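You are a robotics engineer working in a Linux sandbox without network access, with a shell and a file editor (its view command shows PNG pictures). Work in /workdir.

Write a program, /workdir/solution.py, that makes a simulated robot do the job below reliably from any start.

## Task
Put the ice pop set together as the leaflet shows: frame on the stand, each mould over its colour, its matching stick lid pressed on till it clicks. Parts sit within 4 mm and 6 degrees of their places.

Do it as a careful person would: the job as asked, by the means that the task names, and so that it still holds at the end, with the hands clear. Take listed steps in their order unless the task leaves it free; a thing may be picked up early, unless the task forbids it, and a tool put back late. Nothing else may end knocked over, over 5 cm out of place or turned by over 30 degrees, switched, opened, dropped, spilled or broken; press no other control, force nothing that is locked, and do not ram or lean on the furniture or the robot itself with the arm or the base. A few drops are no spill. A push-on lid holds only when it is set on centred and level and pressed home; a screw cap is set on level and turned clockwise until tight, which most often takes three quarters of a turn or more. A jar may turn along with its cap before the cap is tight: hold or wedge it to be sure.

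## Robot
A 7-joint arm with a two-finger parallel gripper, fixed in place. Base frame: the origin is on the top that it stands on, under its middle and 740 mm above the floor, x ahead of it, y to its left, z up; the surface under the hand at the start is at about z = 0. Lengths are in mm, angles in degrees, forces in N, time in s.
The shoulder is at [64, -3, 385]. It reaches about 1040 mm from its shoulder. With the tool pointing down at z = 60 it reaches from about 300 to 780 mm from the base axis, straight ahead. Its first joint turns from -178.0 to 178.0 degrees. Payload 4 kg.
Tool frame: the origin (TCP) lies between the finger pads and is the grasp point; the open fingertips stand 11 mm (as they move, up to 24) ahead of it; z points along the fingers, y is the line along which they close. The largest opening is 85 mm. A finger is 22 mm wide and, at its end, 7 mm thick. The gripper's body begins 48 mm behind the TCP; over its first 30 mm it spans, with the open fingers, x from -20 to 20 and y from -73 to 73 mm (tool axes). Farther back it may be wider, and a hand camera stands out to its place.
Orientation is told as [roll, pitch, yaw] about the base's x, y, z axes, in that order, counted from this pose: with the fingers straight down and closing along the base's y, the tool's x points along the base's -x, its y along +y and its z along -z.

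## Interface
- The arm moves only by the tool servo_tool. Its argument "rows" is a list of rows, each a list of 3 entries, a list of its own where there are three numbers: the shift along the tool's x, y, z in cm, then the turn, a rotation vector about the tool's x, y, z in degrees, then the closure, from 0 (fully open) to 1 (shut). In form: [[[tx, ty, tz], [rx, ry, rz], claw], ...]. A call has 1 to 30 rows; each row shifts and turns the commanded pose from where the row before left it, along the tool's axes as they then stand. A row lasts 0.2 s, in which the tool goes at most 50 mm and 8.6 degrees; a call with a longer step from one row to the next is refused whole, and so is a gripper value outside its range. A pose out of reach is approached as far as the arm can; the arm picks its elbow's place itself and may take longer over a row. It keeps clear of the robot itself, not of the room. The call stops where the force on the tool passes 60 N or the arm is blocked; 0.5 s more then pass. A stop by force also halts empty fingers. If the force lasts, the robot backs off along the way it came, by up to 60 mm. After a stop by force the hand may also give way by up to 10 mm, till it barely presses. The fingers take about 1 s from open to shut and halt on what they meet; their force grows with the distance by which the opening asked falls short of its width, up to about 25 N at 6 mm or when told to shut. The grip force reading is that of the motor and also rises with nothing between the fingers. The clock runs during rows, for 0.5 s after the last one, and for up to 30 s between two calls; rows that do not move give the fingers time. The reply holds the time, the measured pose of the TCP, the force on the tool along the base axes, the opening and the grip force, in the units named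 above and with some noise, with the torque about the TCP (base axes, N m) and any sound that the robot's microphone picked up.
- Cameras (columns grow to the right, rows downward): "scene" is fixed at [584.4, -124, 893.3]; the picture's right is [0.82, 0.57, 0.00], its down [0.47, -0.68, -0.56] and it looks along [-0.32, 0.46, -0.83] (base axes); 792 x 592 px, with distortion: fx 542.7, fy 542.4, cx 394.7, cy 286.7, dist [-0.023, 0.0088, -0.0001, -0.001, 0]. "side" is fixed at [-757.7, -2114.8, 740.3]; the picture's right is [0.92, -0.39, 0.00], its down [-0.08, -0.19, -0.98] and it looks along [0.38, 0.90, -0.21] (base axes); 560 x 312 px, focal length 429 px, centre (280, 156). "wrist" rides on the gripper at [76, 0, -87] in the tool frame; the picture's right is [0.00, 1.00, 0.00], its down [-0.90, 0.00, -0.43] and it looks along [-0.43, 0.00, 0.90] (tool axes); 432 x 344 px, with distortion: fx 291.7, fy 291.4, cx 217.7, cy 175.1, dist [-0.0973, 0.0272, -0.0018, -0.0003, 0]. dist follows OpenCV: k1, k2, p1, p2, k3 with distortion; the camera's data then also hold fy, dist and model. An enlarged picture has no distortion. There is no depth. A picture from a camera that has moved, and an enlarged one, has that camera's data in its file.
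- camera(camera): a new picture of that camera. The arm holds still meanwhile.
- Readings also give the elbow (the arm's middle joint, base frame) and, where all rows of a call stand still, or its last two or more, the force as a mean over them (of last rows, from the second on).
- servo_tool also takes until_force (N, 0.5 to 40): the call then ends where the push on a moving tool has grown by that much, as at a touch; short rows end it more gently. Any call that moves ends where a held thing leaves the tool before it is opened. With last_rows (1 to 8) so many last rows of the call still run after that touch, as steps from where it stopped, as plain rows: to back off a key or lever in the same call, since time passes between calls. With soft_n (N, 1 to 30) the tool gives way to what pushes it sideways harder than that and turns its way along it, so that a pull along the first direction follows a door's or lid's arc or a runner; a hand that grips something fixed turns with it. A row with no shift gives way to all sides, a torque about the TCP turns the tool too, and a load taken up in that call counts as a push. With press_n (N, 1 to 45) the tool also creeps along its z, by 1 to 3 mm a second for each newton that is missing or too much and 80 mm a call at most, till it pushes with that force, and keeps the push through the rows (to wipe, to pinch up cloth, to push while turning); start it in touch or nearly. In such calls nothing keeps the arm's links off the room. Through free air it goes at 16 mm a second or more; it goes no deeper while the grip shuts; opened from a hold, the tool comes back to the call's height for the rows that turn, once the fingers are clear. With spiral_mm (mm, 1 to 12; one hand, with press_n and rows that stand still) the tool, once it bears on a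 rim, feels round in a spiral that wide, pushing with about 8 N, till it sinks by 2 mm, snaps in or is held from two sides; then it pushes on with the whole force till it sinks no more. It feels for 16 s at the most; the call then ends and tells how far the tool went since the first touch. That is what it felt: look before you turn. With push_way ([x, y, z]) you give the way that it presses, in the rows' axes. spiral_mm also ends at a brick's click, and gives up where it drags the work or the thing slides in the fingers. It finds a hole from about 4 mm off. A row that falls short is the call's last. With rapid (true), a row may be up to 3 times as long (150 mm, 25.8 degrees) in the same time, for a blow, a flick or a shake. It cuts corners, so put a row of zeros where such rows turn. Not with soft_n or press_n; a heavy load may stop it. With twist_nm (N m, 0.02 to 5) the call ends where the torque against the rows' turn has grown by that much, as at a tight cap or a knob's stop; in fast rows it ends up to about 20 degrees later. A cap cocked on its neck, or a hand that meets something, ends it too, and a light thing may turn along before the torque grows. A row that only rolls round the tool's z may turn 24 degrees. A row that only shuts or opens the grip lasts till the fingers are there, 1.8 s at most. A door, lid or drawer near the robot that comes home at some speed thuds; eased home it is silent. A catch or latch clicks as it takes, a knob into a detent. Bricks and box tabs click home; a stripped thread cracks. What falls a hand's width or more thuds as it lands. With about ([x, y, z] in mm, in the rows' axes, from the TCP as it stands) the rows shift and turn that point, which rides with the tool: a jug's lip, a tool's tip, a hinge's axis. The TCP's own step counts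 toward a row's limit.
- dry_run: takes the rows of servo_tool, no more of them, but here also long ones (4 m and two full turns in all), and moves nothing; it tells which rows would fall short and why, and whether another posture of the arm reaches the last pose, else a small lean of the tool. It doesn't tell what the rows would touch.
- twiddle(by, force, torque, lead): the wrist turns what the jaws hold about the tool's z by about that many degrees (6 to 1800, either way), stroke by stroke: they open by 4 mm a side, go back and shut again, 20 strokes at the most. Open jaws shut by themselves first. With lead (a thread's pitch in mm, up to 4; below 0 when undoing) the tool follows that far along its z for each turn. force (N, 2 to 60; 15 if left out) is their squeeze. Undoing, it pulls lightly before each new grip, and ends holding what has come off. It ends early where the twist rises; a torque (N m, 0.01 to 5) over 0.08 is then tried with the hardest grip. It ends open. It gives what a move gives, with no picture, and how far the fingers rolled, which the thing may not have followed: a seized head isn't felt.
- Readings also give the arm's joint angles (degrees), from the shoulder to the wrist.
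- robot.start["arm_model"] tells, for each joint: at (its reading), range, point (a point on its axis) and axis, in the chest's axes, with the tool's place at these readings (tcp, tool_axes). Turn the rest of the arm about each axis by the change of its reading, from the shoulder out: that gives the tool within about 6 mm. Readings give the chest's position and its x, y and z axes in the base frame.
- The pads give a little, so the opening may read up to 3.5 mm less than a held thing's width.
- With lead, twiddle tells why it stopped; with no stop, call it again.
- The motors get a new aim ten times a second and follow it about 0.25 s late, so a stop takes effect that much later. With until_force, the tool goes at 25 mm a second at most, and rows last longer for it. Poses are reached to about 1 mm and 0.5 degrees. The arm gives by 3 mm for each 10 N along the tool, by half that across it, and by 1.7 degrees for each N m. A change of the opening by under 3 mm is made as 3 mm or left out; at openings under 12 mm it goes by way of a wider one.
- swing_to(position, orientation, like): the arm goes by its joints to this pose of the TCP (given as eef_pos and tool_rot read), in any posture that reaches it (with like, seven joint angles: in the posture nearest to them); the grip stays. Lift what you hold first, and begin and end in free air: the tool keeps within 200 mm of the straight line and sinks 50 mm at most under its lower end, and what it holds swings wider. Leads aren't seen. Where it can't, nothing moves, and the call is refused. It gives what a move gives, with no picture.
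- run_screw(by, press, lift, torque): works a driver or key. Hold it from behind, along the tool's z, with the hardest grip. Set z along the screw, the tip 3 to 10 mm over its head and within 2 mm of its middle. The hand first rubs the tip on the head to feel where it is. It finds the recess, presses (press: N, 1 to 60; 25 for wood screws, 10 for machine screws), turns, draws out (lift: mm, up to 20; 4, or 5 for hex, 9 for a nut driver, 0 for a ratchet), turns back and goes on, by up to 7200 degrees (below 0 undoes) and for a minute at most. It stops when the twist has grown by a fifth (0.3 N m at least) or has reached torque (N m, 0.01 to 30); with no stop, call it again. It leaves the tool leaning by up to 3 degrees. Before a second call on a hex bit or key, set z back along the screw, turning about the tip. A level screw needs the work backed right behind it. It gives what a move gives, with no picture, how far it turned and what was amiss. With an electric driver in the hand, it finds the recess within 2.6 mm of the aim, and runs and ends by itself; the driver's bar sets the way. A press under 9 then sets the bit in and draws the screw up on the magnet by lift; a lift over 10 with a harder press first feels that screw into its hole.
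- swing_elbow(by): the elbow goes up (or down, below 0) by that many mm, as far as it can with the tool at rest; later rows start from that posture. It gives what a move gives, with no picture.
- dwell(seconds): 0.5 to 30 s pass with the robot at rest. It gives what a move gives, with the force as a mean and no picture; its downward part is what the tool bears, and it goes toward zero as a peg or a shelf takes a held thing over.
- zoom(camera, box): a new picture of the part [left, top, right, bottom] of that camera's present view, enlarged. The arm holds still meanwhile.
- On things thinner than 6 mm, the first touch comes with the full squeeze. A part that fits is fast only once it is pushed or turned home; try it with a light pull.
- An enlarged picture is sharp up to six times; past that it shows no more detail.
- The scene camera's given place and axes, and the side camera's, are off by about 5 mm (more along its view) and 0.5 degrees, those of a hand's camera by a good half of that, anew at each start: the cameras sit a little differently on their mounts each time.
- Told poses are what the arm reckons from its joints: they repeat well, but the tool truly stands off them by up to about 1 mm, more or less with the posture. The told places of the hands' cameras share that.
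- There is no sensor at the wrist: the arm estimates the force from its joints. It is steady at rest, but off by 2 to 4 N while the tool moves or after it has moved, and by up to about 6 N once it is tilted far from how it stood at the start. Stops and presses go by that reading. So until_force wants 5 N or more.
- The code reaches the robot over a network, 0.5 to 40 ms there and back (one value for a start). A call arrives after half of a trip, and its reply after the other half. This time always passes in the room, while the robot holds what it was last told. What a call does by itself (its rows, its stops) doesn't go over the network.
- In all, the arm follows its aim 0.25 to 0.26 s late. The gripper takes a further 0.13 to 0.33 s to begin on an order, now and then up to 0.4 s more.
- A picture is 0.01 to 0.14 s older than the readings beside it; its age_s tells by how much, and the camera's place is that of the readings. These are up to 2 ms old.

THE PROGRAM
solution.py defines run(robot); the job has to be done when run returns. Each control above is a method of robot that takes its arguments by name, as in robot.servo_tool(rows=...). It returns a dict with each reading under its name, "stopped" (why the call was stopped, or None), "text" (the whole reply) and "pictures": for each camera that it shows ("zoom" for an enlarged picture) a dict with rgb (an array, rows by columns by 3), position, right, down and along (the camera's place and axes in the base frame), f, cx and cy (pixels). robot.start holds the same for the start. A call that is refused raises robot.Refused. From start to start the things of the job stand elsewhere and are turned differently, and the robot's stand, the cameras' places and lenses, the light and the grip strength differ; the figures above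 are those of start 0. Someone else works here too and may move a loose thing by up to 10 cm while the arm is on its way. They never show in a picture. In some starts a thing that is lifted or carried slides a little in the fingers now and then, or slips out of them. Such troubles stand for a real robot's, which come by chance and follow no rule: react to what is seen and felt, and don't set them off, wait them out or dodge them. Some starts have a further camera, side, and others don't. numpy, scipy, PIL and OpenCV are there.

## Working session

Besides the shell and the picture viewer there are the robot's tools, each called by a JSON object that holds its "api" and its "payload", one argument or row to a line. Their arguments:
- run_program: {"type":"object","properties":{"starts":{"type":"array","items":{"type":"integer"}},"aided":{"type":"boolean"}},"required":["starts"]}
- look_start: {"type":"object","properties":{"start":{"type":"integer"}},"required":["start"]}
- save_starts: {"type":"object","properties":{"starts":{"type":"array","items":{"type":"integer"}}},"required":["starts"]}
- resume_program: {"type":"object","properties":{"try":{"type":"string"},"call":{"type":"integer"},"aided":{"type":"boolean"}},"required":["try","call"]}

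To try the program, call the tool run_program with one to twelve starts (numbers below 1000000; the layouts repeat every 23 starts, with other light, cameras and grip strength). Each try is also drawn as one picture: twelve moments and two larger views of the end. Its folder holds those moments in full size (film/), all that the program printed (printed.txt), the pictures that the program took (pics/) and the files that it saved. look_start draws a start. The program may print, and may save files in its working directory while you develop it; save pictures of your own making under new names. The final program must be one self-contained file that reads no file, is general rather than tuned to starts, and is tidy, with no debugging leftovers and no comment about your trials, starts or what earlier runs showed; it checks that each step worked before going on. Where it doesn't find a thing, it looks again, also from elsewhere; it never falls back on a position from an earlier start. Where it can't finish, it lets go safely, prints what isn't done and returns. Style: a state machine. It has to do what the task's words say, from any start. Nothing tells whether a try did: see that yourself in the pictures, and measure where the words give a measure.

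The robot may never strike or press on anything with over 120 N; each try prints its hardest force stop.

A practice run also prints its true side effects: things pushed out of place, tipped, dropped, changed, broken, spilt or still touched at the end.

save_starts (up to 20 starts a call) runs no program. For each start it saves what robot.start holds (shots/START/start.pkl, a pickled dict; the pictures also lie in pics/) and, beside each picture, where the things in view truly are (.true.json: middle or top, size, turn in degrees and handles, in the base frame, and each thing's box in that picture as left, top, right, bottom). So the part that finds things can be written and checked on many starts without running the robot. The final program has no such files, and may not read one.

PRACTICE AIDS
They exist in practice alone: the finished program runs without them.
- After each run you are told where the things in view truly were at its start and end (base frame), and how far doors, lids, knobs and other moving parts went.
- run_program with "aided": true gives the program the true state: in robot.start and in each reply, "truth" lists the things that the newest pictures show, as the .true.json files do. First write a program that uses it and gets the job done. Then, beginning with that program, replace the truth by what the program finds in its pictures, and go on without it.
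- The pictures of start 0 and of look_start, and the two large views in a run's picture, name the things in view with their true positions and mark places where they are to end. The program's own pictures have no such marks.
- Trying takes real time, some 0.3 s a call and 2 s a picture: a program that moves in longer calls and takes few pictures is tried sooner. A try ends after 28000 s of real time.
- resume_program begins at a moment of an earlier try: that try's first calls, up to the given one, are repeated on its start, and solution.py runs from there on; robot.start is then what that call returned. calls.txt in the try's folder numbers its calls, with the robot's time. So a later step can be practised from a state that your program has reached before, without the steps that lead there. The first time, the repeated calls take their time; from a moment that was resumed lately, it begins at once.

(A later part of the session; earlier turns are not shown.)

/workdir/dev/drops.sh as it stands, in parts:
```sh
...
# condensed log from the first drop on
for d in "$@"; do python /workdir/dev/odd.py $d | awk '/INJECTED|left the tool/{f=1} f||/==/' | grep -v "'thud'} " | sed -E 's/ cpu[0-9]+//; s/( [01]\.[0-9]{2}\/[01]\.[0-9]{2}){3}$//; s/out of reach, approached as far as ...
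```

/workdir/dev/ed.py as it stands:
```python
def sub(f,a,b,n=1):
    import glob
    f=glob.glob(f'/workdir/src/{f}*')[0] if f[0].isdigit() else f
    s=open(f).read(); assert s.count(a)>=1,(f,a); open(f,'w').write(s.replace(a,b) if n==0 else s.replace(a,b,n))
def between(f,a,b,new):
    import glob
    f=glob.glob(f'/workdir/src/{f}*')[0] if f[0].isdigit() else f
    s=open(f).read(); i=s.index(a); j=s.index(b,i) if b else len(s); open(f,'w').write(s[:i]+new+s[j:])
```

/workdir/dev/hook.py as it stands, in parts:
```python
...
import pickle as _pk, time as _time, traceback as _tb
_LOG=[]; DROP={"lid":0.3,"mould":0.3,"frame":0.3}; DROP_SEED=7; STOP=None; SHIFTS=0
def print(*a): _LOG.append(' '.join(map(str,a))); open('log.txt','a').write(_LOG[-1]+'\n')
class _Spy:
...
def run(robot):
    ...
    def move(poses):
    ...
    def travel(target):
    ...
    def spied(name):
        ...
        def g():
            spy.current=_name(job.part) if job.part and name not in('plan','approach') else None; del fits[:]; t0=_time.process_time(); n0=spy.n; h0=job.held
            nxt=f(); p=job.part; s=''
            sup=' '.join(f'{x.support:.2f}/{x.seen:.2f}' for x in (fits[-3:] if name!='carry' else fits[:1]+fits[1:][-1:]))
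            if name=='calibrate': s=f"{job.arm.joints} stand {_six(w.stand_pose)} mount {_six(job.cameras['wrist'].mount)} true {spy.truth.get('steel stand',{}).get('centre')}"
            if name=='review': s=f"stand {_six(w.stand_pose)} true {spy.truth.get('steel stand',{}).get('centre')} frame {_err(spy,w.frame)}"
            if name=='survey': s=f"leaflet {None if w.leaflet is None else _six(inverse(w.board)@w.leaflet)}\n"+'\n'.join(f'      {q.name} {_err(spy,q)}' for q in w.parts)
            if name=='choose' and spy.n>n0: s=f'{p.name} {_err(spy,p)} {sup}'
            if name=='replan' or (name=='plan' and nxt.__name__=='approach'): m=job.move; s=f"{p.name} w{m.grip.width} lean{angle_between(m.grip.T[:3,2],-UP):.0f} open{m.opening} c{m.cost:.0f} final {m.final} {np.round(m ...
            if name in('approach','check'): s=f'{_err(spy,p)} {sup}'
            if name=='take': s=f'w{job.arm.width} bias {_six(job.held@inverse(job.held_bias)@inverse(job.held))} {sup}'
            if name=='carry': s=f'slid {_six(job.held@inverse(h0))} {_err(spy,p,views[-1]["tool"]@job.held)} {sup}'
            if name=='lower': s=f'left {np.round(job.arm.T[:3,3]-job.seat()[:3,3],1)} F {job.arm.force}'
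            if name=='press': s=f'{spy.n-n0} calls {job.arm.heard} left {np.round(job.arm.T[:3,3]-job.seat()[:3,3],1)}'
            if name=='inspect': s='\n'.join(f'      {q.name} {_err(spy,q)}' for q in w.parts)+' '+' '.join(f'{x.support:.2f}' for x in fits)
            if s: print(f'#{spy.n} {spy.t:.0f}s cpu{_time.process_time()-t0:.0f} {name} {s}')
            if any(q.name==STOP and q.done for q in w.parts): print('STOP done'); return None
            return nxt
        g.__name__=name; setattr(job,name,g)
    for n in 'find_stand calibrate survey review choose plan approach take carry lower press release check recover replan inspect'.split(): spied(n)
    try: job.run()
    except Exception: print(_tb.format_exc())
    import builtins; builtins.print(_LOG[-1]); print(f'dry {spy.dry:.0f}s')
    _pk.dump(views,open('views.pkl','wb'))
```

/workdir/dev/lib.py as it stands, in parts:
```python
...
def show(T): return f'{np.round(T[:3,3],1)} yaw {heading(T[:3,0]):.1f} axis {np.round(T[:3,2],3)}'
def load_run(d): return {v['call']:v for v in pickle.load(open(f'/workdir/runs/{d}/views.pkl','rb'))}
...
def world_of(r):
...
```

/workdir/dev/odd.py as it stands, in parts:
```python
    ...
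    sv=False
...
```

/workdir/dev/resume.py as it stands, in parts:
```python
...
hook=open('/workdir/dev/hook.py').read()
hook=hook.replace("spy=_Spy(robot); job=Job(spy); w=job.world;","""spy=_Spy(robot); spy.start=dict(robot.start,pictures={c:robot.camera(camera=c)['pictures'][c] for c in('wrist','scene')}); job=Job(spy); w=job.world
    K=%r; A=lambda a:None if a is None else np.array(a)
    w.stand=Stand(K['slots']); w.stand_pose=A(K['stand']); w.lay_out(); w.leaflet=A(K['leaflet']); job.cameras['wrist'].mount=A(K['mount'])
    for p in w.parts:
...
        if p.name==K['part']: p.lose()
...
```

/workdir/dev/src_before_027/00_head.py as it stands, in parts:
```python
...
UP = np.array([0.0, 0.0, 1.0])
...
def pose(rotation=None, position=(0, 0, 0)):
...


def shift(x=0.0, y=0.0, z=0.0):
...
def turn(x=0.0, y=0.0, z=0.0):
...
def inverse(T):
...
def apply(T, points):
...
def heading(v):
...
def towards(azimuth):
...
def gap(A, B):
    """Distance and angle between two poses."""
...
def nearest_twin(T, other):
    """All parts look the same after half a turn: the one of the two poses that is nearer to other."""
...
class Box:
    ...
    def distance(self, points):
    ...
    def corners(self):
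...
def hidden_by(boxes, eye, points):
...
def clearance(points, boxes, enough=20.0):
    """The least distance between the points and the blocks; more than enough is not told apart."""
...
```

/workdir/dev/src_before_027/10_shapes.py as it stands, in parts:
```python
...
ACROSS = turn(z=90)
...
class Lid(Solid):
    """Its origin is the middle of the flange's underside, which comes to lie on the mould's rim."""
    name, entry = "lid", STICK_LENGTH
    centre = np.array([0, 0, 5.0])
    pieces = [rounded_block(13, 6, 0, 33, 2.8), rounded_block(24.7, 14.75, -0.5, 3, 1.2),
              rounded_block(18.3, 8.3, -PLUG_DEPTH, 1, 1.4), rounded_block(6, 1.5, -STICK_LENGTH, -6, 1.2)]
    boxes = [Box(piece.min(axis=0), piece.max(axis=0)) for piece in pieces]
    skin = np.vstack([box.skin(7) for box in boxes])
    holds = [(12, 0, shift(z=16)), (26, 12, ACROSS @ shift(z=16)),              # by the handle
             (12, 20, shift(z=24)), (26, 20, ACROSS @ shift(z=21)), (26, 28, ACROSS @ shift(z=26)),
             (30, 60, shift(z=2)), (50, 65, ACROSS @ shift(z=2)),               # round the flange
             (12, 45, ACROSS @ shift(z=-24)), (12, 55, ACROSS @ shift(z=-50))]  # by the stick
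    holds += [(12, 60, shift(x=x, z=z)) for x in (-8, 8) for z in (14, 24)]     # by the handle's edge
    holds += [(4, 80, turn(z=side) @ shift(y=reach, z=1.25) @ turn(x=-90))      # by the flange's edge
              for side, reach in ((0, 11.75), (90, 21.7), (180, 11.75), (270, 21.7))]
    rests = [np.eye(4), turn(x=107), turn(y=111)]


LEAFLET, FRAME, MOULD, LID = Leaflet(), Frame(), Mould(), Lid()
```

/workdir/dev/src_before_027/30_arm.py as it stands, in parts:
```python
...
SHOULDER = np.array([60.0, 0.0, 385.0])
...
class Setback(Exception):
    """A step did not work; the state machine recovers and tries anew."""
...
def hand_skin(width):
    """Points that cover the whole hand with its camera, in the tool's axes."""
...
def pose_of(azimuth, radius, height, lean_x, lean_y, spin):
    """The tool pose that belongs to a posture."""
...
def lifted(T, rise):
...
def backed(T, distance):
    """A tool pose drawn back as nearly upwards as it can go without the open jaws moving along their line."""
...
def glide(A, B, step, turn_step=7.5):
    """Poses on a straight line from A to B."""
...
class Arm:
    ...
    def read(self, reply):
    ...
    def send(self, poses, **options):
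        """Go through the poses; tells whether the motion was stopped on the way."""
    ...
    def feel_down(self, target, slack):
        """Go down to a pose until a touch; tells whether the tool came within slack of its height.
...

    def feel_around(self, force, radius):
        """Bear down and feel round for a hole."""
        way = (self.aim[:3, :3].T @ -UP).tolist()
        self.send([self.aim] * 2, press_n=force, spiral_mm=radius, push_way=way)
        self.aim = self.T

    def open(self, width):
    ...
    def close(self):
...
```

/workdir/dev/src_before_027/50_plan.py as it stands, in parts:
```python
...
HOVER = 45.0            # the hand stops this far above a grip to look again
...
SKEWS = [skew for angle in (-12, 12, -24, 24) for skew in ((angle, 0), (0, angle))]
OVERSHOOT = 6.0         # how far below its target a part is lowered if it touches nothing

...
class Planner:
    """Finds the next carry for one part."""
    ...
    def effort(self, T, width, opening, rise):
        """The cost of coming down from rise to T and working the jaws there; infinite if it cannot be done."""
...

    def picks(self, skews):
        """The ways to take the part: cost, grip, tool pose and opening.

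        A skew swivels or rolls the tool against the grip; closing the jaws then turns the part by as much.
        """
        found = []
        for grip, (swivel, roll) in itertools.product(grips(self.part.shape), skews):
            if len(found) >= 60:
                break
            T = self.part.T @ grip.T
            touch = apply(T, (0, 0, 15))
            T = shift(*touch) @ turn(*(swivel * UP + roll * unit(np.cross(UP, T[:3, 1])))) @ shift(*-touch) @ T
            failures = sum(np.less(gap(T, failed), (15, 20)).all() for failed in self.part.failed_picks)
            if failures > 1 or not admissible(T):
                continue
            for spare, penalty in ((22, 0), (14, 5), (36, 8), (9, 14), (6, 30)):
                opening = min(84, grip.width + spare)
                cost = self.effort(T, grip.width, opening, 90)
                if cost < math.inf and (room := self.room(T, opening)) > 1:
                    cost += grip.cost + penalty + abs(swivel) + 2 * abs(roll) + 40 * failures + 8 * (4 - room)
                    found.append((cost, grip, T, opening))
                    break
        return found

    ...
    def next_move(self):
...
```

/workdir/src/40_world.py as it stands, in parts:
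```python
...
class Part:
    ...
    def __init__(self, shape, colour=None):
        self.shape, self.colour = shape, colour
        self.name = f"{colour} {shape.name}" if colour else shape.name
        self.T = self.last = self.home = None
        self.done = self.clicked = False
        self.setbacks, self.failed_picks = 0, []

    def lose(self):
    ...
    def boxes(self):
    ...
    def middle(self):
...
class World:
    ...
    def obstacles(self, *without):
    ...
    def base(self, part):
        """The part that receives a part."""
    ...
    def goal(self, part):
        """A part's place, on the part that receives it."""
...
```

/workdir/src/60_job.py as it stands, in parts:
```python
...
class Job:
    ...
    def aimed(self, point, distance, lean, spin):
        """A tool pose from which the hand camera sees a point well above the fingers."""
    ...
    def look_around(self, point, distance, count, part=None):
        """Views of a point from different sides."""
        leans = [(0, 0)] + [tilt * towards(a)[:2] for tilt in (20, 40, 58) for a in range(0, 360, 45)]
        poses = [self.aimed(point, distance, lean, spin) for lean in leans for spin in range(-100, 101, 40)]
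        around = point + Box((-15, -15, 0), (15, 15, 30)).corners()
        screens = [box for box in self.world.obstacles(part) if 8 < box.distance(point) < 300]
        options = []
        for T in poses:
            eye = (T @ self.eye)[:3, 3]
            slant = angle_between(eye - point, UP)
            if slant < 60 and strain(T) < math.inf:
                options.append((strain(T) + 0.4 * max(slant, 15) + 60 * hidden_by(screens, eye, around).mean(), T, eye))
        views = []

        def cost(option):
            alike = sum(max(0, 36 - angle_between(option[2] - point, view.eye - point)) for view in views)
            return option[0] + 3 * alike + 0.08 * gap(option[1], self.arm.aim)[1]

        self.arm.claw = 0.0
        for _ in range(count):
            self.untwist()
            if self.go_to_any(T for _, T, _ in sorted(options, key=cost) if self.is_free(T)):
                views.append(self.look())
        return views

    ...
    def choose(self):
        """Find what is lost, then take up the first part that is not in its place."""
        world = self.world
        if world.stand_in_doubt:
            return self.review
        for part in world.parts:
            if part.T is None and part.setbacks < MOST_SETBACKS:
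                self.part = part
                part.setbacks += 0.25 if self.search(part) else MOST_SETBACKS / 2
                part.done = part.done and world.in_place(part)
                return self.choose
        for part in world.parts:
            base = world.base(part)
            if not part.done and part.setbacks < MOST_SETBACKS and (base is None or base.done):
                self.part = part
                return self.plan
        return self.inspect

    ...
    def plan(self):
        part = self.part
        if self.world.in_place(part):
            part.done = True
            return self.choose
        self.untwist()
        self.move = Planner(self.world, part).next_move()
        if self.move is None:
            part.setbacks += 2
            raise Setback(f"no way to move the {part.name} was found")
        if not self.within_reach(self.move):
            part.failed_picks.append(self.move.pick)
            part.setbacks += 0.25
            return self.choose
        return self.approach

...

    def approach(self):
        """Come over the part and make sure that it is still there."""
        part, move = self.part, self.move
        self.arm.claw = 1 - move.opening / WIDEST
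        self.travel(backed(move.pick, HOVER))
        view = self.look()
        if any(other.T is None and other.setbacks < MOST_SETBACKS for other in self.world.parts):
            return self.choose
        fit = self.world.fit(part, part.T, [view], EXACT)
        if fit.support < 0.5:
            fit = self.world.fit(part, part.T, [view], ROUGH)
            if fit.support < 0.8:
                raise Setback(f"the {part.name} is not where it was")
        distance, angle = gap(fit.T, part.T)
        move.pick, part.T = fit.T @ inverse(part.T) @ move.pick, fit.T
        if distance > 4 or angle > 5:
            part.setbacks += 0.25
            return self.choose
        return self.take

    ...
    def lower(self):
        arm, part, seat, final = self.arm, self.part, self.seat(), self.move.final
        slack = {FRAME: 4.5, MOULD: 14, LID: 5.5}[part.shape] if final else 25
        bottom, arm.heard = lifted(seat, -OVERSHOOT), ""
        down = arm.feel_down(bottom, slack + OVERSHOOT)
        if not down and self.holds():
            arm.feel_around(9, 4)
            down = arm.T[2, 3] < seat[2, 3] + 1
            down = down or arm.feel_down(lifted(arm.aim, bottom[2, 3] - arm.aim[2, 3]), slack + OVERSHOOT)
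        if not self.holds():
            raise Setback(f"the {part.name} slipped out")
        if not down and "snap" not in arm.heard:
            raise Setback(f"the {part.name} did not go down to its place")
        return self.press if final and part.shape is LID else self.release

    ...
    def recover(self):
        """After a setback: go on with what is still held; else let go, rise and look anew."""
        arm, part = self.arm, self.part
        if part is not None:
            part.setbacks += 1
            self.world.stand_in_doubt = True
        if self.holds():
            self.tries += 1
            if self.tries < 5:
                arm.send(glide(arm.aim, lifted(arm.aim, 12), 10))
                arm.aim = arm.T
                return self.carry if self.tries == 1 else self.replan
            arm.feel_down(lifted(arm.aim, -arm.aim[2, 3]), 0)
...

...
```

```bash
cd /workdir; grep -c "INJECTED drop" runs/029*/log.txt | tr '\n' ' '; grep -c "held thing left the tool; the" runs/029*/log.txt | cut -d: -f2 | tr '\n' ' '; echo; python dev/odd.py 029_start18 | sed -E 's/ cpu[0-9]+//' | cut -c1-170 | awk '/green/{f=1} f' | head -36; python dev/odd.py 029_start19 | sed -E 's/ cpu[0-9]+//' | cut -c1-170 | awk '/purple lid/{f=1} f' | head -30
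```

```text
runs/029_start11/log.txt:5 runs/029_start12/log.txt:5 runs/029_start13/log.txt:5 runs/029_start14/log.txt:4 runs/029_start15/log.txt:4 runs/029_start16/log.txt:1 runs/029_start17/log.txt:4 runs/029_start18/log.txt:2 runs/029_start19/log.txt:5 runs/029_start20/log.txt:1 3 0 1 0 0 0 0 2 0 0 
#271 319s plan green mould w42 lean105 open64 c204 final False [354. 427. 24.]
 #281 ! stopped in row 3: the held thing left the tool; the commanded pose is now the measured one {} [505.6, 565.0, 130.7] [-1.8, 0.2, 1.1] 27.5
 #281 ! move off [-1.3 -0.5 0.5] 0.4 joints [60.0, 63.5, 8.7, 54.1, 4.9, 51.2, -48.4] F [-1.8 0.2 1.1]
carry: stopped in row 3: the held thing left the tool
#289 347s review stand [225. 269.8 21.8 -0. 0. -90. ] true [225.0, 270.0, 43.0] frame [224.2 269.7 71.7] y90.2 t0.2 ERR [0.2 0.7 -0.3] 0.2 tilt 0
#301 359s choose green mould [531.7 557.5 11.1] y119.8 t89.0 ERR [0.7 0.5 0.1] -0.2 tilt 89 0.80/1.00 0.72/1.00 0.79/1.00
#302 359s plan green mould w43 lean105 open57 c290 final False [354. 427. 24.]
 #306 ! MOVED green pop mould [531.0, 557.0, 11.0] y-60.0 t89 -> [601.0, 559.0, 11.0] y-61.0 t89
 #306 gone {'green mould'}
#306 388s approach lost 0.00/1.00
#319 398s choose green mould [601.8 559.4 11. ] y119.7 t89.0 ERR [-0.2 0.4 0. ] 0.7 tilt 89 0.83/1.00 0.74/1.00 0.82/1.00
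plan: no way to move the green mould was found
#325 418s review stand [225. 269.8 21.8 -0. 0. -90. ] true [225.0, 270.0, 43.0] frame [224. 269.3 71.6] y90.1 t0.0 ERR [-0. 0.3 -0.4] 0.1 tilt 0
#337 432s choose green mould [601.6 559.3 10.9] y119.6 t89.0 ERR [-0.4 0.3 -0.1] 0.6 tilt 89 0.81/1.00 0.77/0.94 0.80/1.00
plan: no way to move the green mould was found
#343 454s review stand [225. 269.8 21.8 -0. 0. -90. ] true [225.0, 270.0, 43.0] frame [224. 269.1 71.8] y90.2 t0.0 ERR [-0. 0.1 -0.2] 0.2 tilt 0
#355 469s choose green mould [601.6 559.1 11.2] y119.5 t89.0 ERR [-0.4 0.1 0.2] 0.5 tilt 89 0.81/1.00 0.73/0.98 0.81/1.00
plan: no way to move the green mould was found
#361 490s review stand [225. 269.8 21.8 -0. 0. -90. ] true [225.0, 270.0, 43.0] frame [223.8 269. 71.8] y90.2 t0.0 ERR [-0.2 0. -0.2] 0.2 tilt 0
#373 506s choose green mould [601.8 559.2 10.9] y119.7 t89.0 ERR [-0.2 0.2 -0.1] 0.7 tilt 89 0.82/1.00 0.76/0.95 0.81/1.00
plan: no way to move the green mould was found
#379 528s review stand [225. 269.8 21.8 -0. 0. -90. ] true [225.0, 270.0, 43.0] frame [224.1 269.3 71.9] y90.2 t0.0 ERR [0.1 0.3 -0.1] 0.2 tilt 0
 #432 ! MOVED short stadium wall [220.0, -435.0, 37.0] y0.0 t0 -> [220.0, -395.0, 37.0] y0.0 t0
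#442 595s carry slid [-0.2 -0.3 1.1 -0.2 -1.9 0. ] [259.7 336.9 165.7] y-89.7 t2.1 ERR [-0.3 -1.1 -1.3] 0.3 tilt 0 0.85/0.47
#466 624s carry slid [0.9 0. 3.8 0. -1.2 -0. ] [189.5 202. 162.3] y-89.7 t1.2 ERR [-0.5 0. -0.7] 0.3 tilt 1 0.93/0.30
#490 649s carry slid [0.8 0.3 0. -0.1 -2.5 -0.1] [187.3 269.3 165.5] y90.5 t2.5 ERR [-0.7 -0.7 -0.5] -0.5 tilt 0 0.91/0.65
 green mould lost
Not done: green mould, green lid
dry 85s
carry: INJECTED drop of purple lid at row 18 of 28
#542 663s review stand [275.2 220. 22. -0. 0. -90.1] true [275.0, 220.0, 43.0] frame [275.5 219.5 72.2] y89.9 t0.1 ERR [-0.5 -0.5 0.2] -0.1 tilt 0
#554 673s choose purple lid [269.8 49.9 43.2] y38.1 t111.2 ERR [-0.2 -0.1 -0.8] 0.1 tilt 112 0.40/0.90 0.00/0.88 0.82/0.96
plan: no way to move the purple lid was found
#561 683s review stand [275.2 220. 22. -0. 0. -90.1] true [275.0, 220.0, 43.0] frame [275.6 219.7 72.2] y89.9 t0.0 ERR [-0.4 -0.3 0.2] -0.1 tilt 0
#573 692s choose purple lid [270. 50. 43.2] y37.8 t111.2 ERR [0. -0. -0.8] -0.2 tilt 112 0.23/0.83 0.90/0.96 0.87/0.96
plan: no way to move the purple lid was found
#580 704s review stand [275.2 220. 22. -0. 0. -90.1] true [275.0, 220.0, 43.0] frame [275.4 219.5 72.3] y89.9 t0.1 ERR [-0.6 -0.5 0.3] -0.1 tilt 0
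#592 713s choose purple lid [269.7 50.3 43.2] y38.0 t111.2 ERR [-0.3 0.3 -0.8] 0.0 tilt 112 0.36/0.90 0.85/0.96 0.82/0.96
plan: no way to move the purple lid was found
#599 726s review stand [275.2 220. 22. -0. 0. -90.1] true [275.0, 220.0, 43.0] frame [275.3 219.5 72.4] y90.0 t0.1 ERR [-0.7 -0.5 0.4] -0.0 tilt 0
#611 734s choose purple lid [269.7 50.1 43.2] y37.9 t111.2 ERR [-0.3 0.1 -0.8] -0.1 tilt 112 0.40/0.90 0.87/0.96 0.84/0.96
plan: no way to move the purple lid was found
#618 745s review stand [275.2 220. 22. -0. 0. -90.1] true [275.0, 220.0, 43.0] frame [275.3 220. 72.4] y90.0 t0.1 ERR [-0.7 -0. 0.4] -0.0 tilt 0
 purple lid lost
Not done: purple lid
dry 59s
```

```bash
cd /workdir; cat dev/t11.py dev/whole.py; python dev/whole.py 029_start18:313,316,319 029_start19:548,551,554
```

```text
exec(open('/workdir/dev/lib.py').read())
np.set_printoptions(suppress=True,precision=2)
for a in sys.argv[1:]:
    d,c,n=a.split(':'); R=load_run(d); n=n.replace('_',' ')
    ks=[k for k in R if k<=int(c)][-3:]; vs=[revive(R[k]) for k in ks]; w,P=world_of(R[ks[-1]]); p=P[n]
    for q in w.parts: q.done=q.T is not None and (w.base(q) is None or w.base(q).T is not None) and q.T[2,2]>.99 and gap(nearest_twin(w.goal(q),q.T),q.T)[0]<5
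    p.home=w.board@shift(-55,-235,80)
    any(w.recognise(p,vs,x) for x in(False,True))
    print(a,'in stand axes',(inverse(w.stand_pose)@p.T)[:3].round(2).tolist())
    t=time.time(); pl=Planner(w,p); picks=pl.picks([(0,0)]); sk=pl.picks(SKEWS)
    print(len(picks),len(sk),[(round(c),g.width,o) for c,g,T,o in picks[:10]])
    m=pl.next_move()
    print(m and (m.grip.width,m.cost,m.opening,m.target[:3,3],m.target[2,2]),time.time()-t)
exec(open('/workdir/dev/lib.py').read())
ims=[]
for a in sys.argv[1:]:
    d,_,cs=a.partition(':'); R=load_run(d)
    for c in cs.split(','):
        r=R[max(k for k in R if k<=int(c))]; im=r['rgb'][...,::-1].copy(); cv2.putText(im,f"{d} {r['call']}",(3,14),0,.5,(0,255,255),1); ims.append(im)
tile(ims,3,'/workdir/dev/g.png',432)
```

View /workdir/dev/g.png

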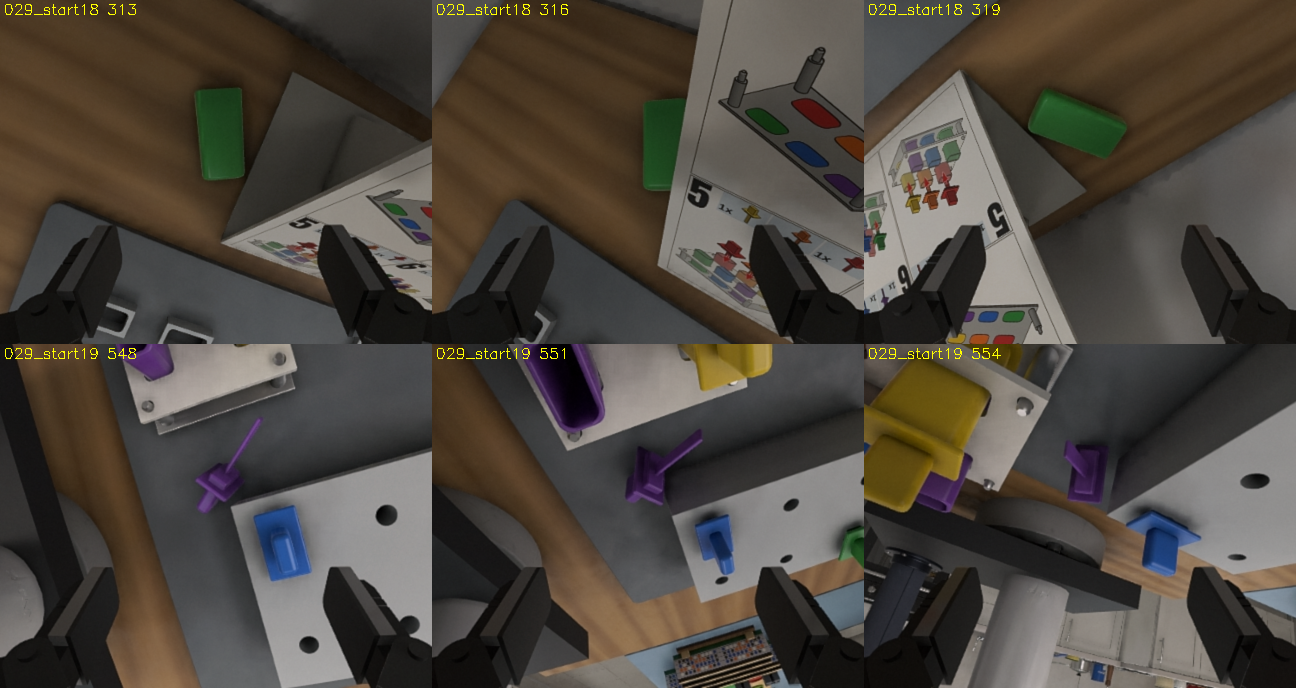

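```bash
cd /workdir; cat dev/lib.py | head -40; python dev/t11.py 029_start18:319:green_mould 029_start19:554:purple_lid
```

```text
import glob,pickle,json,sys,time
for f in sorted(glob.glob('/workdir/src/*.py')): exec(compile(open(f).read(),f,'exec'))
def load_start(i): return pickle.load(open(f'/workdir/shots/{i}/start.pkl','rb'))
def truth_of(i):
    T={}
    for c in('scene','wrist','side'):
        for t in json.load(open(f'/workdir/shots/{i}/pics/000_{c}.true.json'))['things']: T[t['name']]=t
    f=T['white frame']; a=math.radians(f['yaw']+90)
    T.setdefault('steel stand',dict(centre=[f['centre'][0]-180*math.cos(a),f['centre'][1]-180*math.sin(a),43],yaw=f['yaw']))
    return T
def overlay(view,items,sc=3,pad=25,size=None):
    im=cv2.resize(np.clip(view.rgb[...,::-1],0,255).astype(np.uint8),None,fx=sc,fy=sc,interpolation=cv2.INTER_CUBIC); allp=[]
    for shape,T in items:
        for P,_,_,tint in shape.outlines(apply(inverse(T),view.eye),1.5,'x'):
            if not len(P): continue
            u=(view.project(apply(T,P))+.5)*sc-.5; allp.append(u)
            for q in u: cv2.circle(im,(int(round(q[0]*8)),int(round(q[1]*8))),6,(255,255,0) if tint else (255,0,255),-1,cv2.LINE_AA,3)
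    if pad is not None and allp:
        u=np.vstack(allp); lo=np.maximum(u.min(0)-pad,0).astype(int); hi=(u.max(0)+pad).astype(int); im=im[lo[1]:hi[1],lo[0]:hi[0]]
    return im
def tile(ims,cols,fn,cell=None):
    ims=[i for i in ims if i.size]
    if cell: ims=[cv2.resize(i,None,fx=min(cell/i.shape[0],cell/i.shape[1]),fy=min(cell/i.shape[0],cell/i.shape[1]),interpolation=cv2.INTER_AREA) for i in ims]
    h=max(i.shape[0] for i in ims); w=max(i.shape[1] for i in ims); t=[]
    for i in ims:
        c=np.zeros((h,w,3),np.uint8); c[:i.shape[0],:i.shape[1]]=i; t.append(c)
    while len(t)%cols: t.append(np.zeros_like(t[0]))
    cv2.imwrite(fn,np.vstack([np.hstack(t[k:k+cols]) for k in range(0,len(t),cols)]))
def show(T): return f'{np.round(T[:3,3],1)} yaw {heading(T[:3,0]):.1f} axis {np.round(T[:3,2],3)}'
def load_run(d): return {v['call']:v for v in pickle.load(open(f'/workdir/runs/{d}/views.pkl','rb'))}
def revive(r):
    cam=Camera(); cam.mount=r['mount']; v=View.__new__(View); v.camera=cam
    v.screens=[b.moved(r['tool']) for b in finger_boxes(r['width'])]; v.rgb=r['rgb'].astype(np.float32); v.size=np.array(v.rgb.shape[1::-1])
    v.told,v.focal,v.middle,v.dist=r['told'],r['focal'],r['middle'],r['dist']; v.masks=v.colour_masks(); return v
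def world_of(r):
    w=World(); w.stand=Stand(r['slots']); w.stand_pose=r['stand']; w.lay_out(); w.leaflet=r['leaflet']
    for p in w.parts: p.T,p.last=r['parts'][p.name]
    return w,{p.name:p for p in w.parts}
def draw_fit(w,p,T,v,sc=4,pad=40,reach=1.5):
    im=cv2.resize(np.clip(v.rgb[...,::-1],0,255).astype(np.uint8),None,fx=sc,fy=sc,interpolation=cv2.INTER_CUBIC); allp=[]
029_start18:319:green_mould in stand axes [[-0.87, 0.01, -0.5, -268.29], [-0.5, -0.01, 0.87, 340.04], [0.0, 1.0, 0.02, -11.38]]
0 0 []
None 31.245158195495605
029_start19:554:purple_lid in stand axes [[-0.22, 0.79, 0.58, 178.2], [0.28, 0.62, -0.73, -15.39], [-0.93, -0.0, -0.36, 16.02]]
0 0 []
None 11.514946222305298
```

```bash
cd /workdir; nproc; free -g | head -2; head -30 dev/t13.py | cut -c1-200; echo ----; head -30 dev/t14.py | cut -c1-200; echo ---; head -20 dev/t12.py | cut -c1-200
```

```text
2
               total        used        free      shared  buff/cache   available
Mem:               3           0           3           0           0           3
exec(open('/workdir/dev/lib.py').read())
np.set_printoptions(suppress=True,precision=2)
import types
for a in sys.argv[1:]:
    d,c=a.split(':'); R=load_run(d); r=R[max(k for k in R if k<=int(c))]; v=revive(r); w,P=world_of(r); p=P[r['part']]
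    held=r['held']; tool=r['tool']; pinch=shift(z=fingertip(r['width'])-8)
    f0=w.fit(p,tool@held,[v],IN_JAWS,6,tool[:3,:3]); print(a,f'base {f0.support:.2f} {f0.points:.0f}')
    res=[]; t=time.time()
    for x in(-14,0,14):
      for z in (-8,0,8,16):
        for an in range(-75,76,15):
            f=w.fit(p,tool@shift(x=x,z=z)@pinch@turn(y=an)@inverse(pinch)@held,[v],SLID_IN_JAWS,6,tool[:3,:3]); res.append((merit(f),x,z,an,f))
    print(time.time()-t)
    name=p.colour+(' pop mould' if p.shape is MOULD else ' stick lid'); tr=r['truth'][name]
    for m,x,z,an,f in sorted(res,key=lambda r:-r[0])[:6]: print(f'  {m:.0f} {x} {z} {an} sup {f.support:.2f} pts {f.points:.0f} seen {f.seen:.2f}',apply(f.T,(0,0,42.5 if p.shape is MOULD else -14))-tr
----
exec(open('/workdir/dev/lib.py').read())
for d in sys.argv[1:]:
    R=load_run(d); r=[v for v in R.values() if v['part']=='frame' and v['held'] is not None][-1]; v=revive(r); w,P=world_of(r); w.frame.T=r['tool']@r['held']
    out=[]
    for D in (np.eye(4),shift(8,0),shift(0,15),shift(40,30),shift(68,0)):
        f=Fit(w.stand,w.stand_pose@D,[v],None,EXACT,4,None,w.frame.boxes()); out.append(f'{f.support:.2f}/{f.seen:.2f}/{f.points:.0f} {gap(f.T,w.stand_pose)[0]:.1f}')
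    print(d,r['call'],' | '.join(out))
---
exec(open('/workdir/dev/lib.py').read())
np.set_printoptions(suppress=True,precision=2)
for a in sys.argv[1:]:
    d,c,n=a.split(':'); R=load_run(d); n=n.replace('_',' ')
    ks=[k for k in R if k<=int(c)][-3:]; vs=[revive(R[k]) for k in ks]; w,P=world_of(R[ks[-1]]); p=P[n]
    p.T=None
    any(w.recognise(p,vs,x) for x in(False,True)); T=p.T
    print(a,'roll',round(math.degrees(math.asin(T[2,0])),1),apply(T,MOULD.centre))
    for r in (-45,-30,-15,0,15,30,45):
        f=w.fit(p,T@turn(z=r),vs,LOOSE,4)
        sk=apply(f.T,np.vstack(MOULD.pieces)); sk2=apply(f.T,MOULD.skin)
        print('  ',r,round(math.degrees(math.asin(f.T[2,0])),1),apply(f.T,MOULD.centre),f'{f.points:.0f} {f.support:.2f} {merit(f):.0f}', round(min(b.distance(sk2).min() for b in w.obstacles(p)),1))
```

```bash
cd /workdir; cat > dev/mc.py <<'E'
exec(open('/workdir/dev/lib.py').read())
import os
def sample(seed):
    rng=np.random.default_rng(seed)
    runs=sorted(glob.glob('/workdir/runs/028_start*')); d=os.path.basename(runs[seed%len(runs)])
    if d not in CACHE: CACHE[d]=[{k:x for k,x in v.items() if k!='rgb'} for v in load_run(d).values() if v['held'] is not None and v['part']!='frame']
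    R=CACHE[d]; names=sorted({r['part'] for r in R}); n=names[rng.integers(len(names))]
    rs=[r for r in R if r['part']==n]; r=rs[0]; w,P=world_of(r); p=P[n]
    for q in w.parts: q.done=q is not p and q.T is not None and (w.base(q) is None or w.base(q).T is not None) and q.T[2,2]>.99 and gap(nearest_twin(w.goal(q),q.T),q.T)[0]<5
    p.home=p.T; a=p.T[:3,3]; b=w.goal(p)[:3,3]; obs=w.obstacles(p); sh=p.shape
    while True:
        c=a+(b-a)*rng.random()+rng.normal(0,45,3)
        rest=sh.rests[1 if rng.random()<.7 else 2]@turn(z=180*rng.integers(2))
        T=turn(z=rng.random()*360)@rest; pts=apply(T,np.vstack(sh.pieces)); T=shift(*(c-(pts.min(0)+pts.max(0))/2)[:2],-pts[:,2].min())@T
        pts=apply(T,np.vstack(sh.pieces)); feet=pts[pts[:,2]<2.5]
        for z in (0,14,66,72):
            U=lifted(T,z)
            if clearance(apply(lifted(U,3),sh.skin),obs,3)<0 : continue
            if all(min(bx.distance(f+(0,0,z-f[2])) for bx in obs)<1.5 for f in feet): p.T=U; return d,w,p,z
CACHE={}
if __name__=='__main__':
  for seed in (range(int(sys.argv[1]),int(sys.argv[2])) if ',' not in sys.argv[1] else map(int,sys.argv[1].strip(',').split(','))):
    d,w,p,z=sample(seed); t=time.time(); m=Planner(w,p).next_move()
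    print(seed,d[-4:],p.name,z,np.round(apply(inverse(w.board),p.middle())[:2]),'flat' if abs(p.T[2,0])<.5 else 'edge',round(heading((inverse(w.board)@p.T)[:3,2])),'NONE' if m is None else f'ok {getattr(m,"cost",0):.0f} {type(m).__name__}',f'{time.time()-t:.0f}s',flush=True)
E
export OMP_NUM_THREADS=1 OPENBLAS_NUM_THREADS=1; (timeout 560 python dev/mc.py 0 100 > dev/mc_a.txt 2>&1 &); timeout 560 python dev/mc.py 100 200 > dev/mc_b.txt 2>&1; sleep 5; cat dev/mc_?.txt | wc -l; grep -h NONE dev/mc_?.txt; tail -3 dev/mc_a.txt
```

```text
200
3 4004 red mould 0 [ 99. 459.] flat 121 NONE 5s
7 4008 yellow mould 14 [ 10. -64.] edge 94 NONE 13s
68 4009 orange mould 14 [ 11. -21.] edge 96 NONE 13s
79 4008 blue mould 0 [224. 282.] flat 127 NONE 4s
97 4002 blue mould 14 [  6. 175.] edge 12 ok 91 Move 1s
98 4003 orange lid 14 [ 20. -16.] flat 86 ok 249 Move 5s
99 4004 yellow mould 14 [ 39. 104.] flat 13 ok 88 Move 2s
```

```bash
cd /workdir; cp -r src dev/src_before_030; python - <<'E'
exec(open('dev/ed.py').read())
sub('50','''            failures = sum(np.less(gap(T, failed), (15, 20)).all() for failed in self.part.failed_picks)
''','''            failures = self.failures(T)
''')
sub('50','''    def picks(self, skews):
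''','''    def failures(self, T):
        """How often the tool has come to about this pose in vain."""
        return sum(np.less(gap(T, failed), (15, 20)).all() for failed in self.part.failed_picks)

    def picks(self, skews):
''')
open('src/50_plan.py','a').write('''
    def touches(self):
        """Tool poses in which the shut fingers rest on top of the part, the likelier ones first."""
        middle, skin = self.part.middle(), apply(self.part.T, self.part.shape.skin)
        tops = skin[~hidden_by(self.part.boxes(), middle + 2000 * UP, skin + 2 * UP)]
        found = []
        for lean, spin in itertools.product(LEANS, range(-90, 91, 45)):
            attitude = pose(pose_of(heading(middle - SHOULDER), 0, 0, *lean, spin)[:3, :3])
            hand = apply(attitude, hand_skin(0))
            tip = hand[hand[:, 2] < hand[:, 2].min() + 1].mean(axis=0)
            found += [(np.linalg.norm((top - middle)[:2]) + 0.4 * np.linalg.norm(lean), shift(*top - tip) @ attitude)
                      for top in tops[::1 + len(tops) // 30]]
        poses = (T for _, T in sorted(found, key=lambda touch: touch[0]))
        return (T for T in poses if not self.failures(T) and self.effort(T, 0, 0, 90) < math.inf)

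    def drag(self):
        """The tool's first and last pose as it draws the part to where there is more room, or None."""
        middle, skin = self.part.middle(), apply(lifted(self.part.T, 3), self.part.shape.skin)
        tall = [box for box in self.obstacles if box.corners()[:, 2].max() > middle[2] + 5]

        def cost(way):
            far = max(650, np.linalg.norm((middle + way - SHOULDER)[:2]))
            return 0.5 * far - clearance((middle + way)[None], tall, 120)

        ways = [distance * towards(azimuth) for distance in (35, 70) for azimuth in range(0, 360, 20)]
        free = [way for way in ways if clearance(np.vstack([skin + way * k / 4 for k in (1, 2, 3, 4)]), self.obstacles) > 0]
        touches = list(itertools.islice(self.touches(), 25))
        for way, T in itertools.product(sorted(free, key=cost), touches):
            if all(self.effort(shift(*way * k / 2) @ T, 0, 0, 90) < math.inf for k in (1, 2)):
                return T, shift(*way) @ T
        return None
''')
sub('50','''OVERSHOOT = 6.0''','''LEANS = [(0, 0)] + [tilt * towards(azimuth)[:2] for tilt in (20, 40, 58) for azimuth in range(0, 360, 45)]
OVERSHOOT = 6.0''')
sub('60','''        leans = [(0, 0)] + [tilt * towards(a)[:2] for tilt in (20, 40, 58) for a in range(0, 360, 45)]
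        poses = [self.aimed(point, distance, lean, spin) for lean in leans for''','''        poses = [self.aimed(point, distance, lean, spin) for lean in LEANS for''')
sub('60','''        if self.move is None:
            part.setbacks += 2
            raise Setback(f"no way to move the {part.name} was found")
''','''        if self.move is None:
            return self.drag
''')
sub('60','''    def approach(self):
''','''    def drag(self):
        """Draw a part that no grip can take into the open, with the shut fingers, and look for it anew."""
        arm, part = self.arm, self.part
        part.setbacks += 1.5
        stroke = Planner(self.world, part).drag()
        if stroke is None:
            raise Setback(f"no way to move the {part.name} was found")
        start, end = stroke
        part.failed_picks.append(start)
        arm.close()
        self.travel(backed(start, HOVER))
        arm.move(glide(arm.aim, backed(start, 10), 10))
        if not arm.feel_down(lifted(start, -OVERSHOOT), 2 * OVERSHOOT):
            raise Setback(f"the fingers met something on the way to the {part.name}")
        arm.bear_down(glide(arm.aim, lifted(end, arm.aim[2, 3] - end[2, 3]), 4), 7)
        arm.back_off(backed(arm.aim, HOVER))
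        part.lose()
        return self.choose

    def approach(self):
''')
sub('30','''    def feel_around(self, force, radius):
        """Bear down and feel round for a hole."""
        way = (self.aim[:3, :3].T @ -UP).tolist()
        self.send([self.aim] * 2, press_n=force, spiral_mm=radius, push_way=way)
        self.aim = self.T
''','''    def bear_down(self, poses, force, **options):
        """Go through the poses while pushing downwards with a force."""
        self.send(poses, press_n=force, push_way=(self.aim[:3, :3].T @ -UP).tolist(), **options)
        self.aim = self.T

    def back_off(self, target):
        """Come out of a touch, in which the commanded pose may have drifted from aim."""
        self.send(glide(self.aim, target, 15))
        self.aim = self.T
''')
sub('60','''            arm.feel_around(9, 4)
''','''            arm.bear_down([arm.aim] * 2, 9, spiral_mm=4)
''')
sub('60','''                arm.send(glide(arm.aim, lifted(arm.aim, 12), 10))
                arm.aim = arm.T
''','''                arm.back_off(lifted(arm.aim, 12))
''')
sub('10','''             (12, 45, ACROSS @ shift(z=-24)), (12, 55, ACROSS @ shift(z=-50))]  # by the stick
''','''             (12, 45, ACROSS @ shift(z=-24)), (12, 55, ACROSS @ shift(z=-50)),  # by the stick
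             (3, 80, shift(z=-40))]
''')
sub('dev/hook.py',"'find_stand calibrate survey review choose plan approach","'find_stand calibrate survey review choose plan drag approach")
sub('dev/hook.py',"            if name=='lower':","            if name=='drag': s=f'{p.name} tool {np.round(job.arm.T[:3,3])} axis {np.round(job.arm.T[:3,2],2)}'\n            if name=='lower':")
sub('dev/t11.py',"    print(m and","    if m is None: t1=time.time(); dr=pl.drag(); print('drag',dr and (show(dr[0]),dr[1][:3,3]-dr[0][:3,3]),time.time()-t1)\n    print(m and")
E
python dev/t11.py 029_start18:319:green_mould 029_start19:554:purple_lid; cat > dev/mc2.py <<'E'
exec(open('/workdir/dev/mc.py').read().split("if __name__")[0])
for seed in map(int,sys.argv[1:]):
    d,w,p,z=sample(seed)
    for k in range(4):
        t=time.time(); pl=Planner(w,p); m=pl.next_move()
        if m: print(seed,k,'move',round(m.cost)); break
        dr=pl.drag(); print(seed,k,'drag',dr and (np.round(dr[0][:3,2],2),np.round(dr[1][:3,3]-dr[0][:3,3])),f'{time.time()-t:.0f}s')
        if not dr: break
        p.T=dr[1]@inverse(dr[0])@p.T
E
python dev/mc2.py 3 7 68 79; cat dev/resume.py
```

```text
029_start18:319:green_mould in stand axes [[-0.87, 0.01, -0.5, -268.29], [-0.5, -0.01, 0.87, 340.04], [0.0, 1.0, 0.02, -11.38]]
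0 0 []
drag ('[599.  563.9  50. ] yaw 53.5 axis [ 0.64  0.01 -0.77]', array([-35.  ,  60.62,   0.  ])) 0.34769153594970703
None 28.71632480621338
029_start19:554:purple_lid in stand axes [[-0.22, 0.79, 0.58, 178.2], [0.28, 0.62, -0.73, -15.39], [-0.93, -0.0, -0.36, 16.02]]
9 45 [(129, 3, 25), (135, 3, 25), (154, 3, 25), (141, 3, 25), (158, 3, 25), (147, 3, 25), (161, 3, 25), (154, 3, 25), (165, 3, 25)]
(3, np.float64(205.67363259790994), 25, array([425.36, 327.7 ,  37.7 ]), np.float64(-0.35836794954530016)) 11.675424337387085
3 0 drag None 7s
7 0 drag (array([ 0.,  0., -1.]), array([ 12., -69.,   0.])) 12s
7 1 move 36
68 0 drag (array([ 0.,  0., -1.]), array([18., 30.,  0.])) 10s
68 1 move 98
79 0 drag (array([ 0.63,  0.12, -0.77]), array([ -6., -34.,   0.])) 4s
79 1 drag (array([ 0.64,  0.1 , -0.77]), array([18., 30.,  0.])) 4s
79 2 drag (array([ 0.63,  0.12, -0.77]), array([-27., -22.,   0.])) 4s
79 3 drag (array([ 0.63,  0.1 , -0.77]), array([ 27., -22.,   0.])) 5s
# usage: resume.py RUNDIR call part  -> builds solution.py that goes on from that view's knowledge
import pickle,sys,glob,numpy as np
d,c,n=sys.argv[1],int(sys.argv[2]),sys.argv[3].replace('_',' ')
r=[v for v in pickle.load(open(f'/workdir/runs/{d}/views.pkl','rb')) if v['call']<=c][-1]
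L=lambda a:None if a is None else np.asarray(a).tolist()
K=dict(stand=L(r['stand']),slots=r['slots'],mount=L(r['mount']),leaflet=L(r['leaflet']),parts={k:(L(a),L(b)) for k,(a,b) in r['parts'].items()},part=n,eye=L(np.linalg.inv(r['tool'])@r['told']))
hook=open('/workdir/dev/hook.py').read()
hook=hook.replace("spy=_Spy(robot); job=Job(spy); w=job.world;","""spy=_Spy(robot); spy.start=dict(robot.start,pictures={c:robot.camera(camera=c)['pictures'][c] for c in('wrist','scene')}); job=Job(spy); w=job.world
    K=%r; A=lambda a:None if a is None else np.array(a)
    w.stand=Stand(K['slots']); w.stand_pose=A(K['stand']); w.lay_out(); w.leaflet=A(K['leaflet']); job.cameras['wrist'].mount=A(K['mount'])
    for p in w.parts:
        p.T,p.last=map(A,K['parts'][p.name]); p.clicked=True; p.done=p.name!=K['part'] and w.in_place(p); p.clicked=p.done
        if p.name==K['part']: p.lose()
    job.eye=A(K['eye']); globals()['STOP']=K['part']
    job.unwind=lambda: job.choose
   """%K)
open('/workdir/solution.py','w').write(''.join(open(f).read() for f in sorted(glob.glob('/workdir/src/*.py')))+hook)
```

```bash
cd /workdir; python - <<'E'
exec(open('dev/ed.py').read())
sub('60','''        for part in world.parts:
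            base = world.base(part)
''','''        for part in sorted(world.parts, key=lambda part: (part.shape is LID, part.hemmed_in)):
            base = world.base(part)
''')
sub('60','''        """Find what is lost, then take up the first part that is not in its place."""''','''        """Find what is lost, then take up the first part that is not in its place and not hemmed in by others."""''')
sub('60','''        if stroke is None:
''','''        part.hemmed_in = stroke is None
        if stroke is None:
''')
sub('40','self.done = self.clicked = False','self.done = self.clicked = self.hemmed_in = False')
E
sed -i 's/DROP={"lid":0.3,"mould":0.3,"frame":0.3}; DROP_SEED=7/DROP={}; DROP_SEED=7/' dev/hook.py; sed -n '316,320p' runs/029_start18/calls.txt; python dev/resume.py 029_start18 319 green_mould
```

```text
316 394.3 s camera
317 394.4 s dry_run
318 398.5 s servo_tool
319 398.5 s camera
320 413.0 s dry_run
```

{"api": "resume_program", "payload": {
  "try": "029_start18",
  "call": 318,
  "aided": true
}}

```text
start 18: the program ran to its end; ended at 538 s after 92 calls; force stops 0; side effects: none; picture: runs/030_start18/film.png
truly, at the start (base frame, mm): white frame middle [405.0, 270.0, 34.0], turned -90.0 degrees; red pop mould middle [345.0, 632.0, 57.0], turned 100.0 degrees; orange pop mould middle [234.0, 447.0, 57.0], turned 132.0 degrees; yellow pop mould middle [395.0, 505.0, 57.0], turned -90.0 degrees; green pop mould middle [533.0, 571.0, 11.0], turned -79.0 degrees; blue pop mould middle [282.0, 618.0, 57.0], turned 58.0 degrees; purple pop mould middle [189.0, 524.0, 57.0], turned 150.0 degrees; red stick lid middle [245.0, -50.0, 66.0], turned -90.0 degrees; orange stick lid middle [395.0, 35.0, 66.0], turned -90.0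 degrees; yellow stick lid middle [320.0, 35.0, 66.0], turned -90.0 degrees; green stick lid middle [395.0, -50.0, 66.0], turned -90.0 degrees; blue stick lid middle [245.0, 35.0, 66.0], turned -90.0 degrees; purple stick lid middle [320.0, -50.0, 66.0], turned -90.0 degrees; steel stand middle [225.0, 270.0, 43.0], turned -90.0 degrees; grey prep board middle [300.0, 270.0, 36.0], turned -90.0 degrees; leaflet middle [604.0, 304.0, 133.0], turned -88.0 degrees
truly, at the end (base frame, mm): white frame middle [224.0, 269.0, 72.0], turned -90.0 degrees; red pop mould middle [259.0, 338.0, 65.0], turned -90.0 degrees; orange pop mould middle [261.0, 271.0, 65.0], turned 90.0 degrees; yellow pop mould middle [261.0, 203.0, 65.0], turned -90.0 degrees; green pop mould middle [188.0, 338.0, 65.0], turned -90.0 degrees; blue pop mould middle [189.0, 269.0, 65.0], turned 90.0 degrees; purple pop mould middle [189.0, 203.0, 65.0], turned 90.0 degrees; red stick lid middle [245.0, -50.0, 66.0], turned -90.0 degrees; orange stick lid middle [395.0, 35.0, 66.0], turned -90.0 degrees; yellow stick lid middle [320.0, 35.0, 66.0], turned -90.0 degrees; green stick lid middle [395.0, -50.0, 66.0], turned -90.0 degrees; blue stick lid middle [245.0, 35.0, 66.0], turned -90.0 degrees; purple stick lid middle [320.0, -50.0, 66.0], turned -90.0 degrees; steel stand middle [225.0, 270.0, 43.0], turned -90.0 degrees; grey prep board middle [300.0, 270.0, 36.0], turned -90.0 degrees; leaflet middle [606.0, 305.0, 133.0], turned -88.0 degrees
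Not done: yellow lid, orange lid, red lid, purple lid, blue lid, green lid
```

```bash
cd /workdir; cut -c1-230 runs/030_start18/log.txt | head -30
```

```text
shift at set()
#12 410s cpu1 choose green mould [601.6 559.4  10.8] y119.6 t89.0 ERR [-0.4  0.4 -0.2] 0.6 tilt 89 0.86/1.00 0.77/1.00 0.81/1.00
#20 439s cpu0 drag green mould tool [551. 642.  80.] axis [ 0.64  0.01 -0.77]
#33 454s cpu1 choose green mould [570.3 619.1  11. ] y119.5 t89.0 ERR [ 0.3  0.1 -0. ] 0.5 tilt 89 0.80/1.00 0.72/1.00 0.78/1.00
#34 454s cpu8 plan green mould w44 lean120 open66 c187 final False [354. 427.  24.]
#38 468s cpu0 approach [570.1 618.5  11.1] y119.6 t89.0 ERR [ 0.1 -0.5  0.1] 0.6 tilt 89 0.94/0.77
#42 474s cpu0 take w44.0 bias [ 0.1  0.1 -0.2 -0.   0.5  0. ] 0.77/0.52
#47 482s cpu3 carry slid [-0.5 -0.   0.6  0.  -0.1 -0. ] [374.3 389.7  80.8] y29.9 t89.0 ERR [-0.7 -0.3 -0.2] 0.9 tilt 89 0.96/0.50 0.30/1.00
#48 485s cpu0 lower left [ 0.1  0.3 -0.2] F [-1.4  1.   1.4]
#51 487s cpu0 check [374.9 390.3  25.3] y29.6 t89.0 ERR [-0.1  0.3  0.3] -0.4 tilt 89 0.96/0.78
#52 487s cpu2 plan green mould w44 lean50 open66 c75 final False [375. 390.  14.]
#57 494s cpu0 approach [374.6 390.3  25.2] y29.7 t89.1 ERR [-0.4  0.3  0.2] -0.3 tilt 89 0.85/1.00
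#61 499s cpu0 take w43.6 bias [ 0.4  0.2  1.1  0.1 -0.2  0. ] 0.83/0.62
#66 510s cpu4 carry slid [ 0.3 -0.  -0.4 -0.  -1.1  0. ] [374.5 390.1 113.4] y90.2 t0.9 ERR [-1.5 -0.9  0.4] 0.2 tilt 1 0.90/0.89 0.40/0.90
#67 514s cpu0 lower left [0.5 0.5 0.4] F [-0.1  1.4  0.2]
#70 515s cpu0 check [377.9 391.   56.5] y91.4 t0.0 ERR [-0.1 -1.  -0.5] 0.4 tilt 0 0.96/1.00
#71 515s cpu0 plan green mould w24 lean0 open46 c2 final True [188. 338.  22.]
#76 522s cpu0 approach [377.5 392.2  56.5] y91.3 t0.0 ERR [-0.5  0.2 -0.5] 0.3 tilt 0 0.97/1.00
#80 527s cpu0 take w23.5 bias [0.1 0.2 1.1 0.1 1.  0. ] 0.90/0.62
#86 533s cpu0 carry slid [ 0.1 -0.  -0.4  0.  -0.9 -0. ] [187.  336.4 120.8] y90.1 t0.9 ERR [-0.  -0.6  0.8] 0.1 tilt 0 0.82/0.59
#87 536s cpu0 lower left [ 0.  -0.7  1.4] F [-0.3  0.3  1.8]
#90 538s cpu0 check [188.3 337.9  64.4] y90.2 t0.0 ERR [ 0.3 -0.1 -0.6] 0.2 tilt 0 0.93/1.00
STOP done
Not done: yellow lid, orange lid, red lid, purple lid, blue lid, green lid
dry 7s
```

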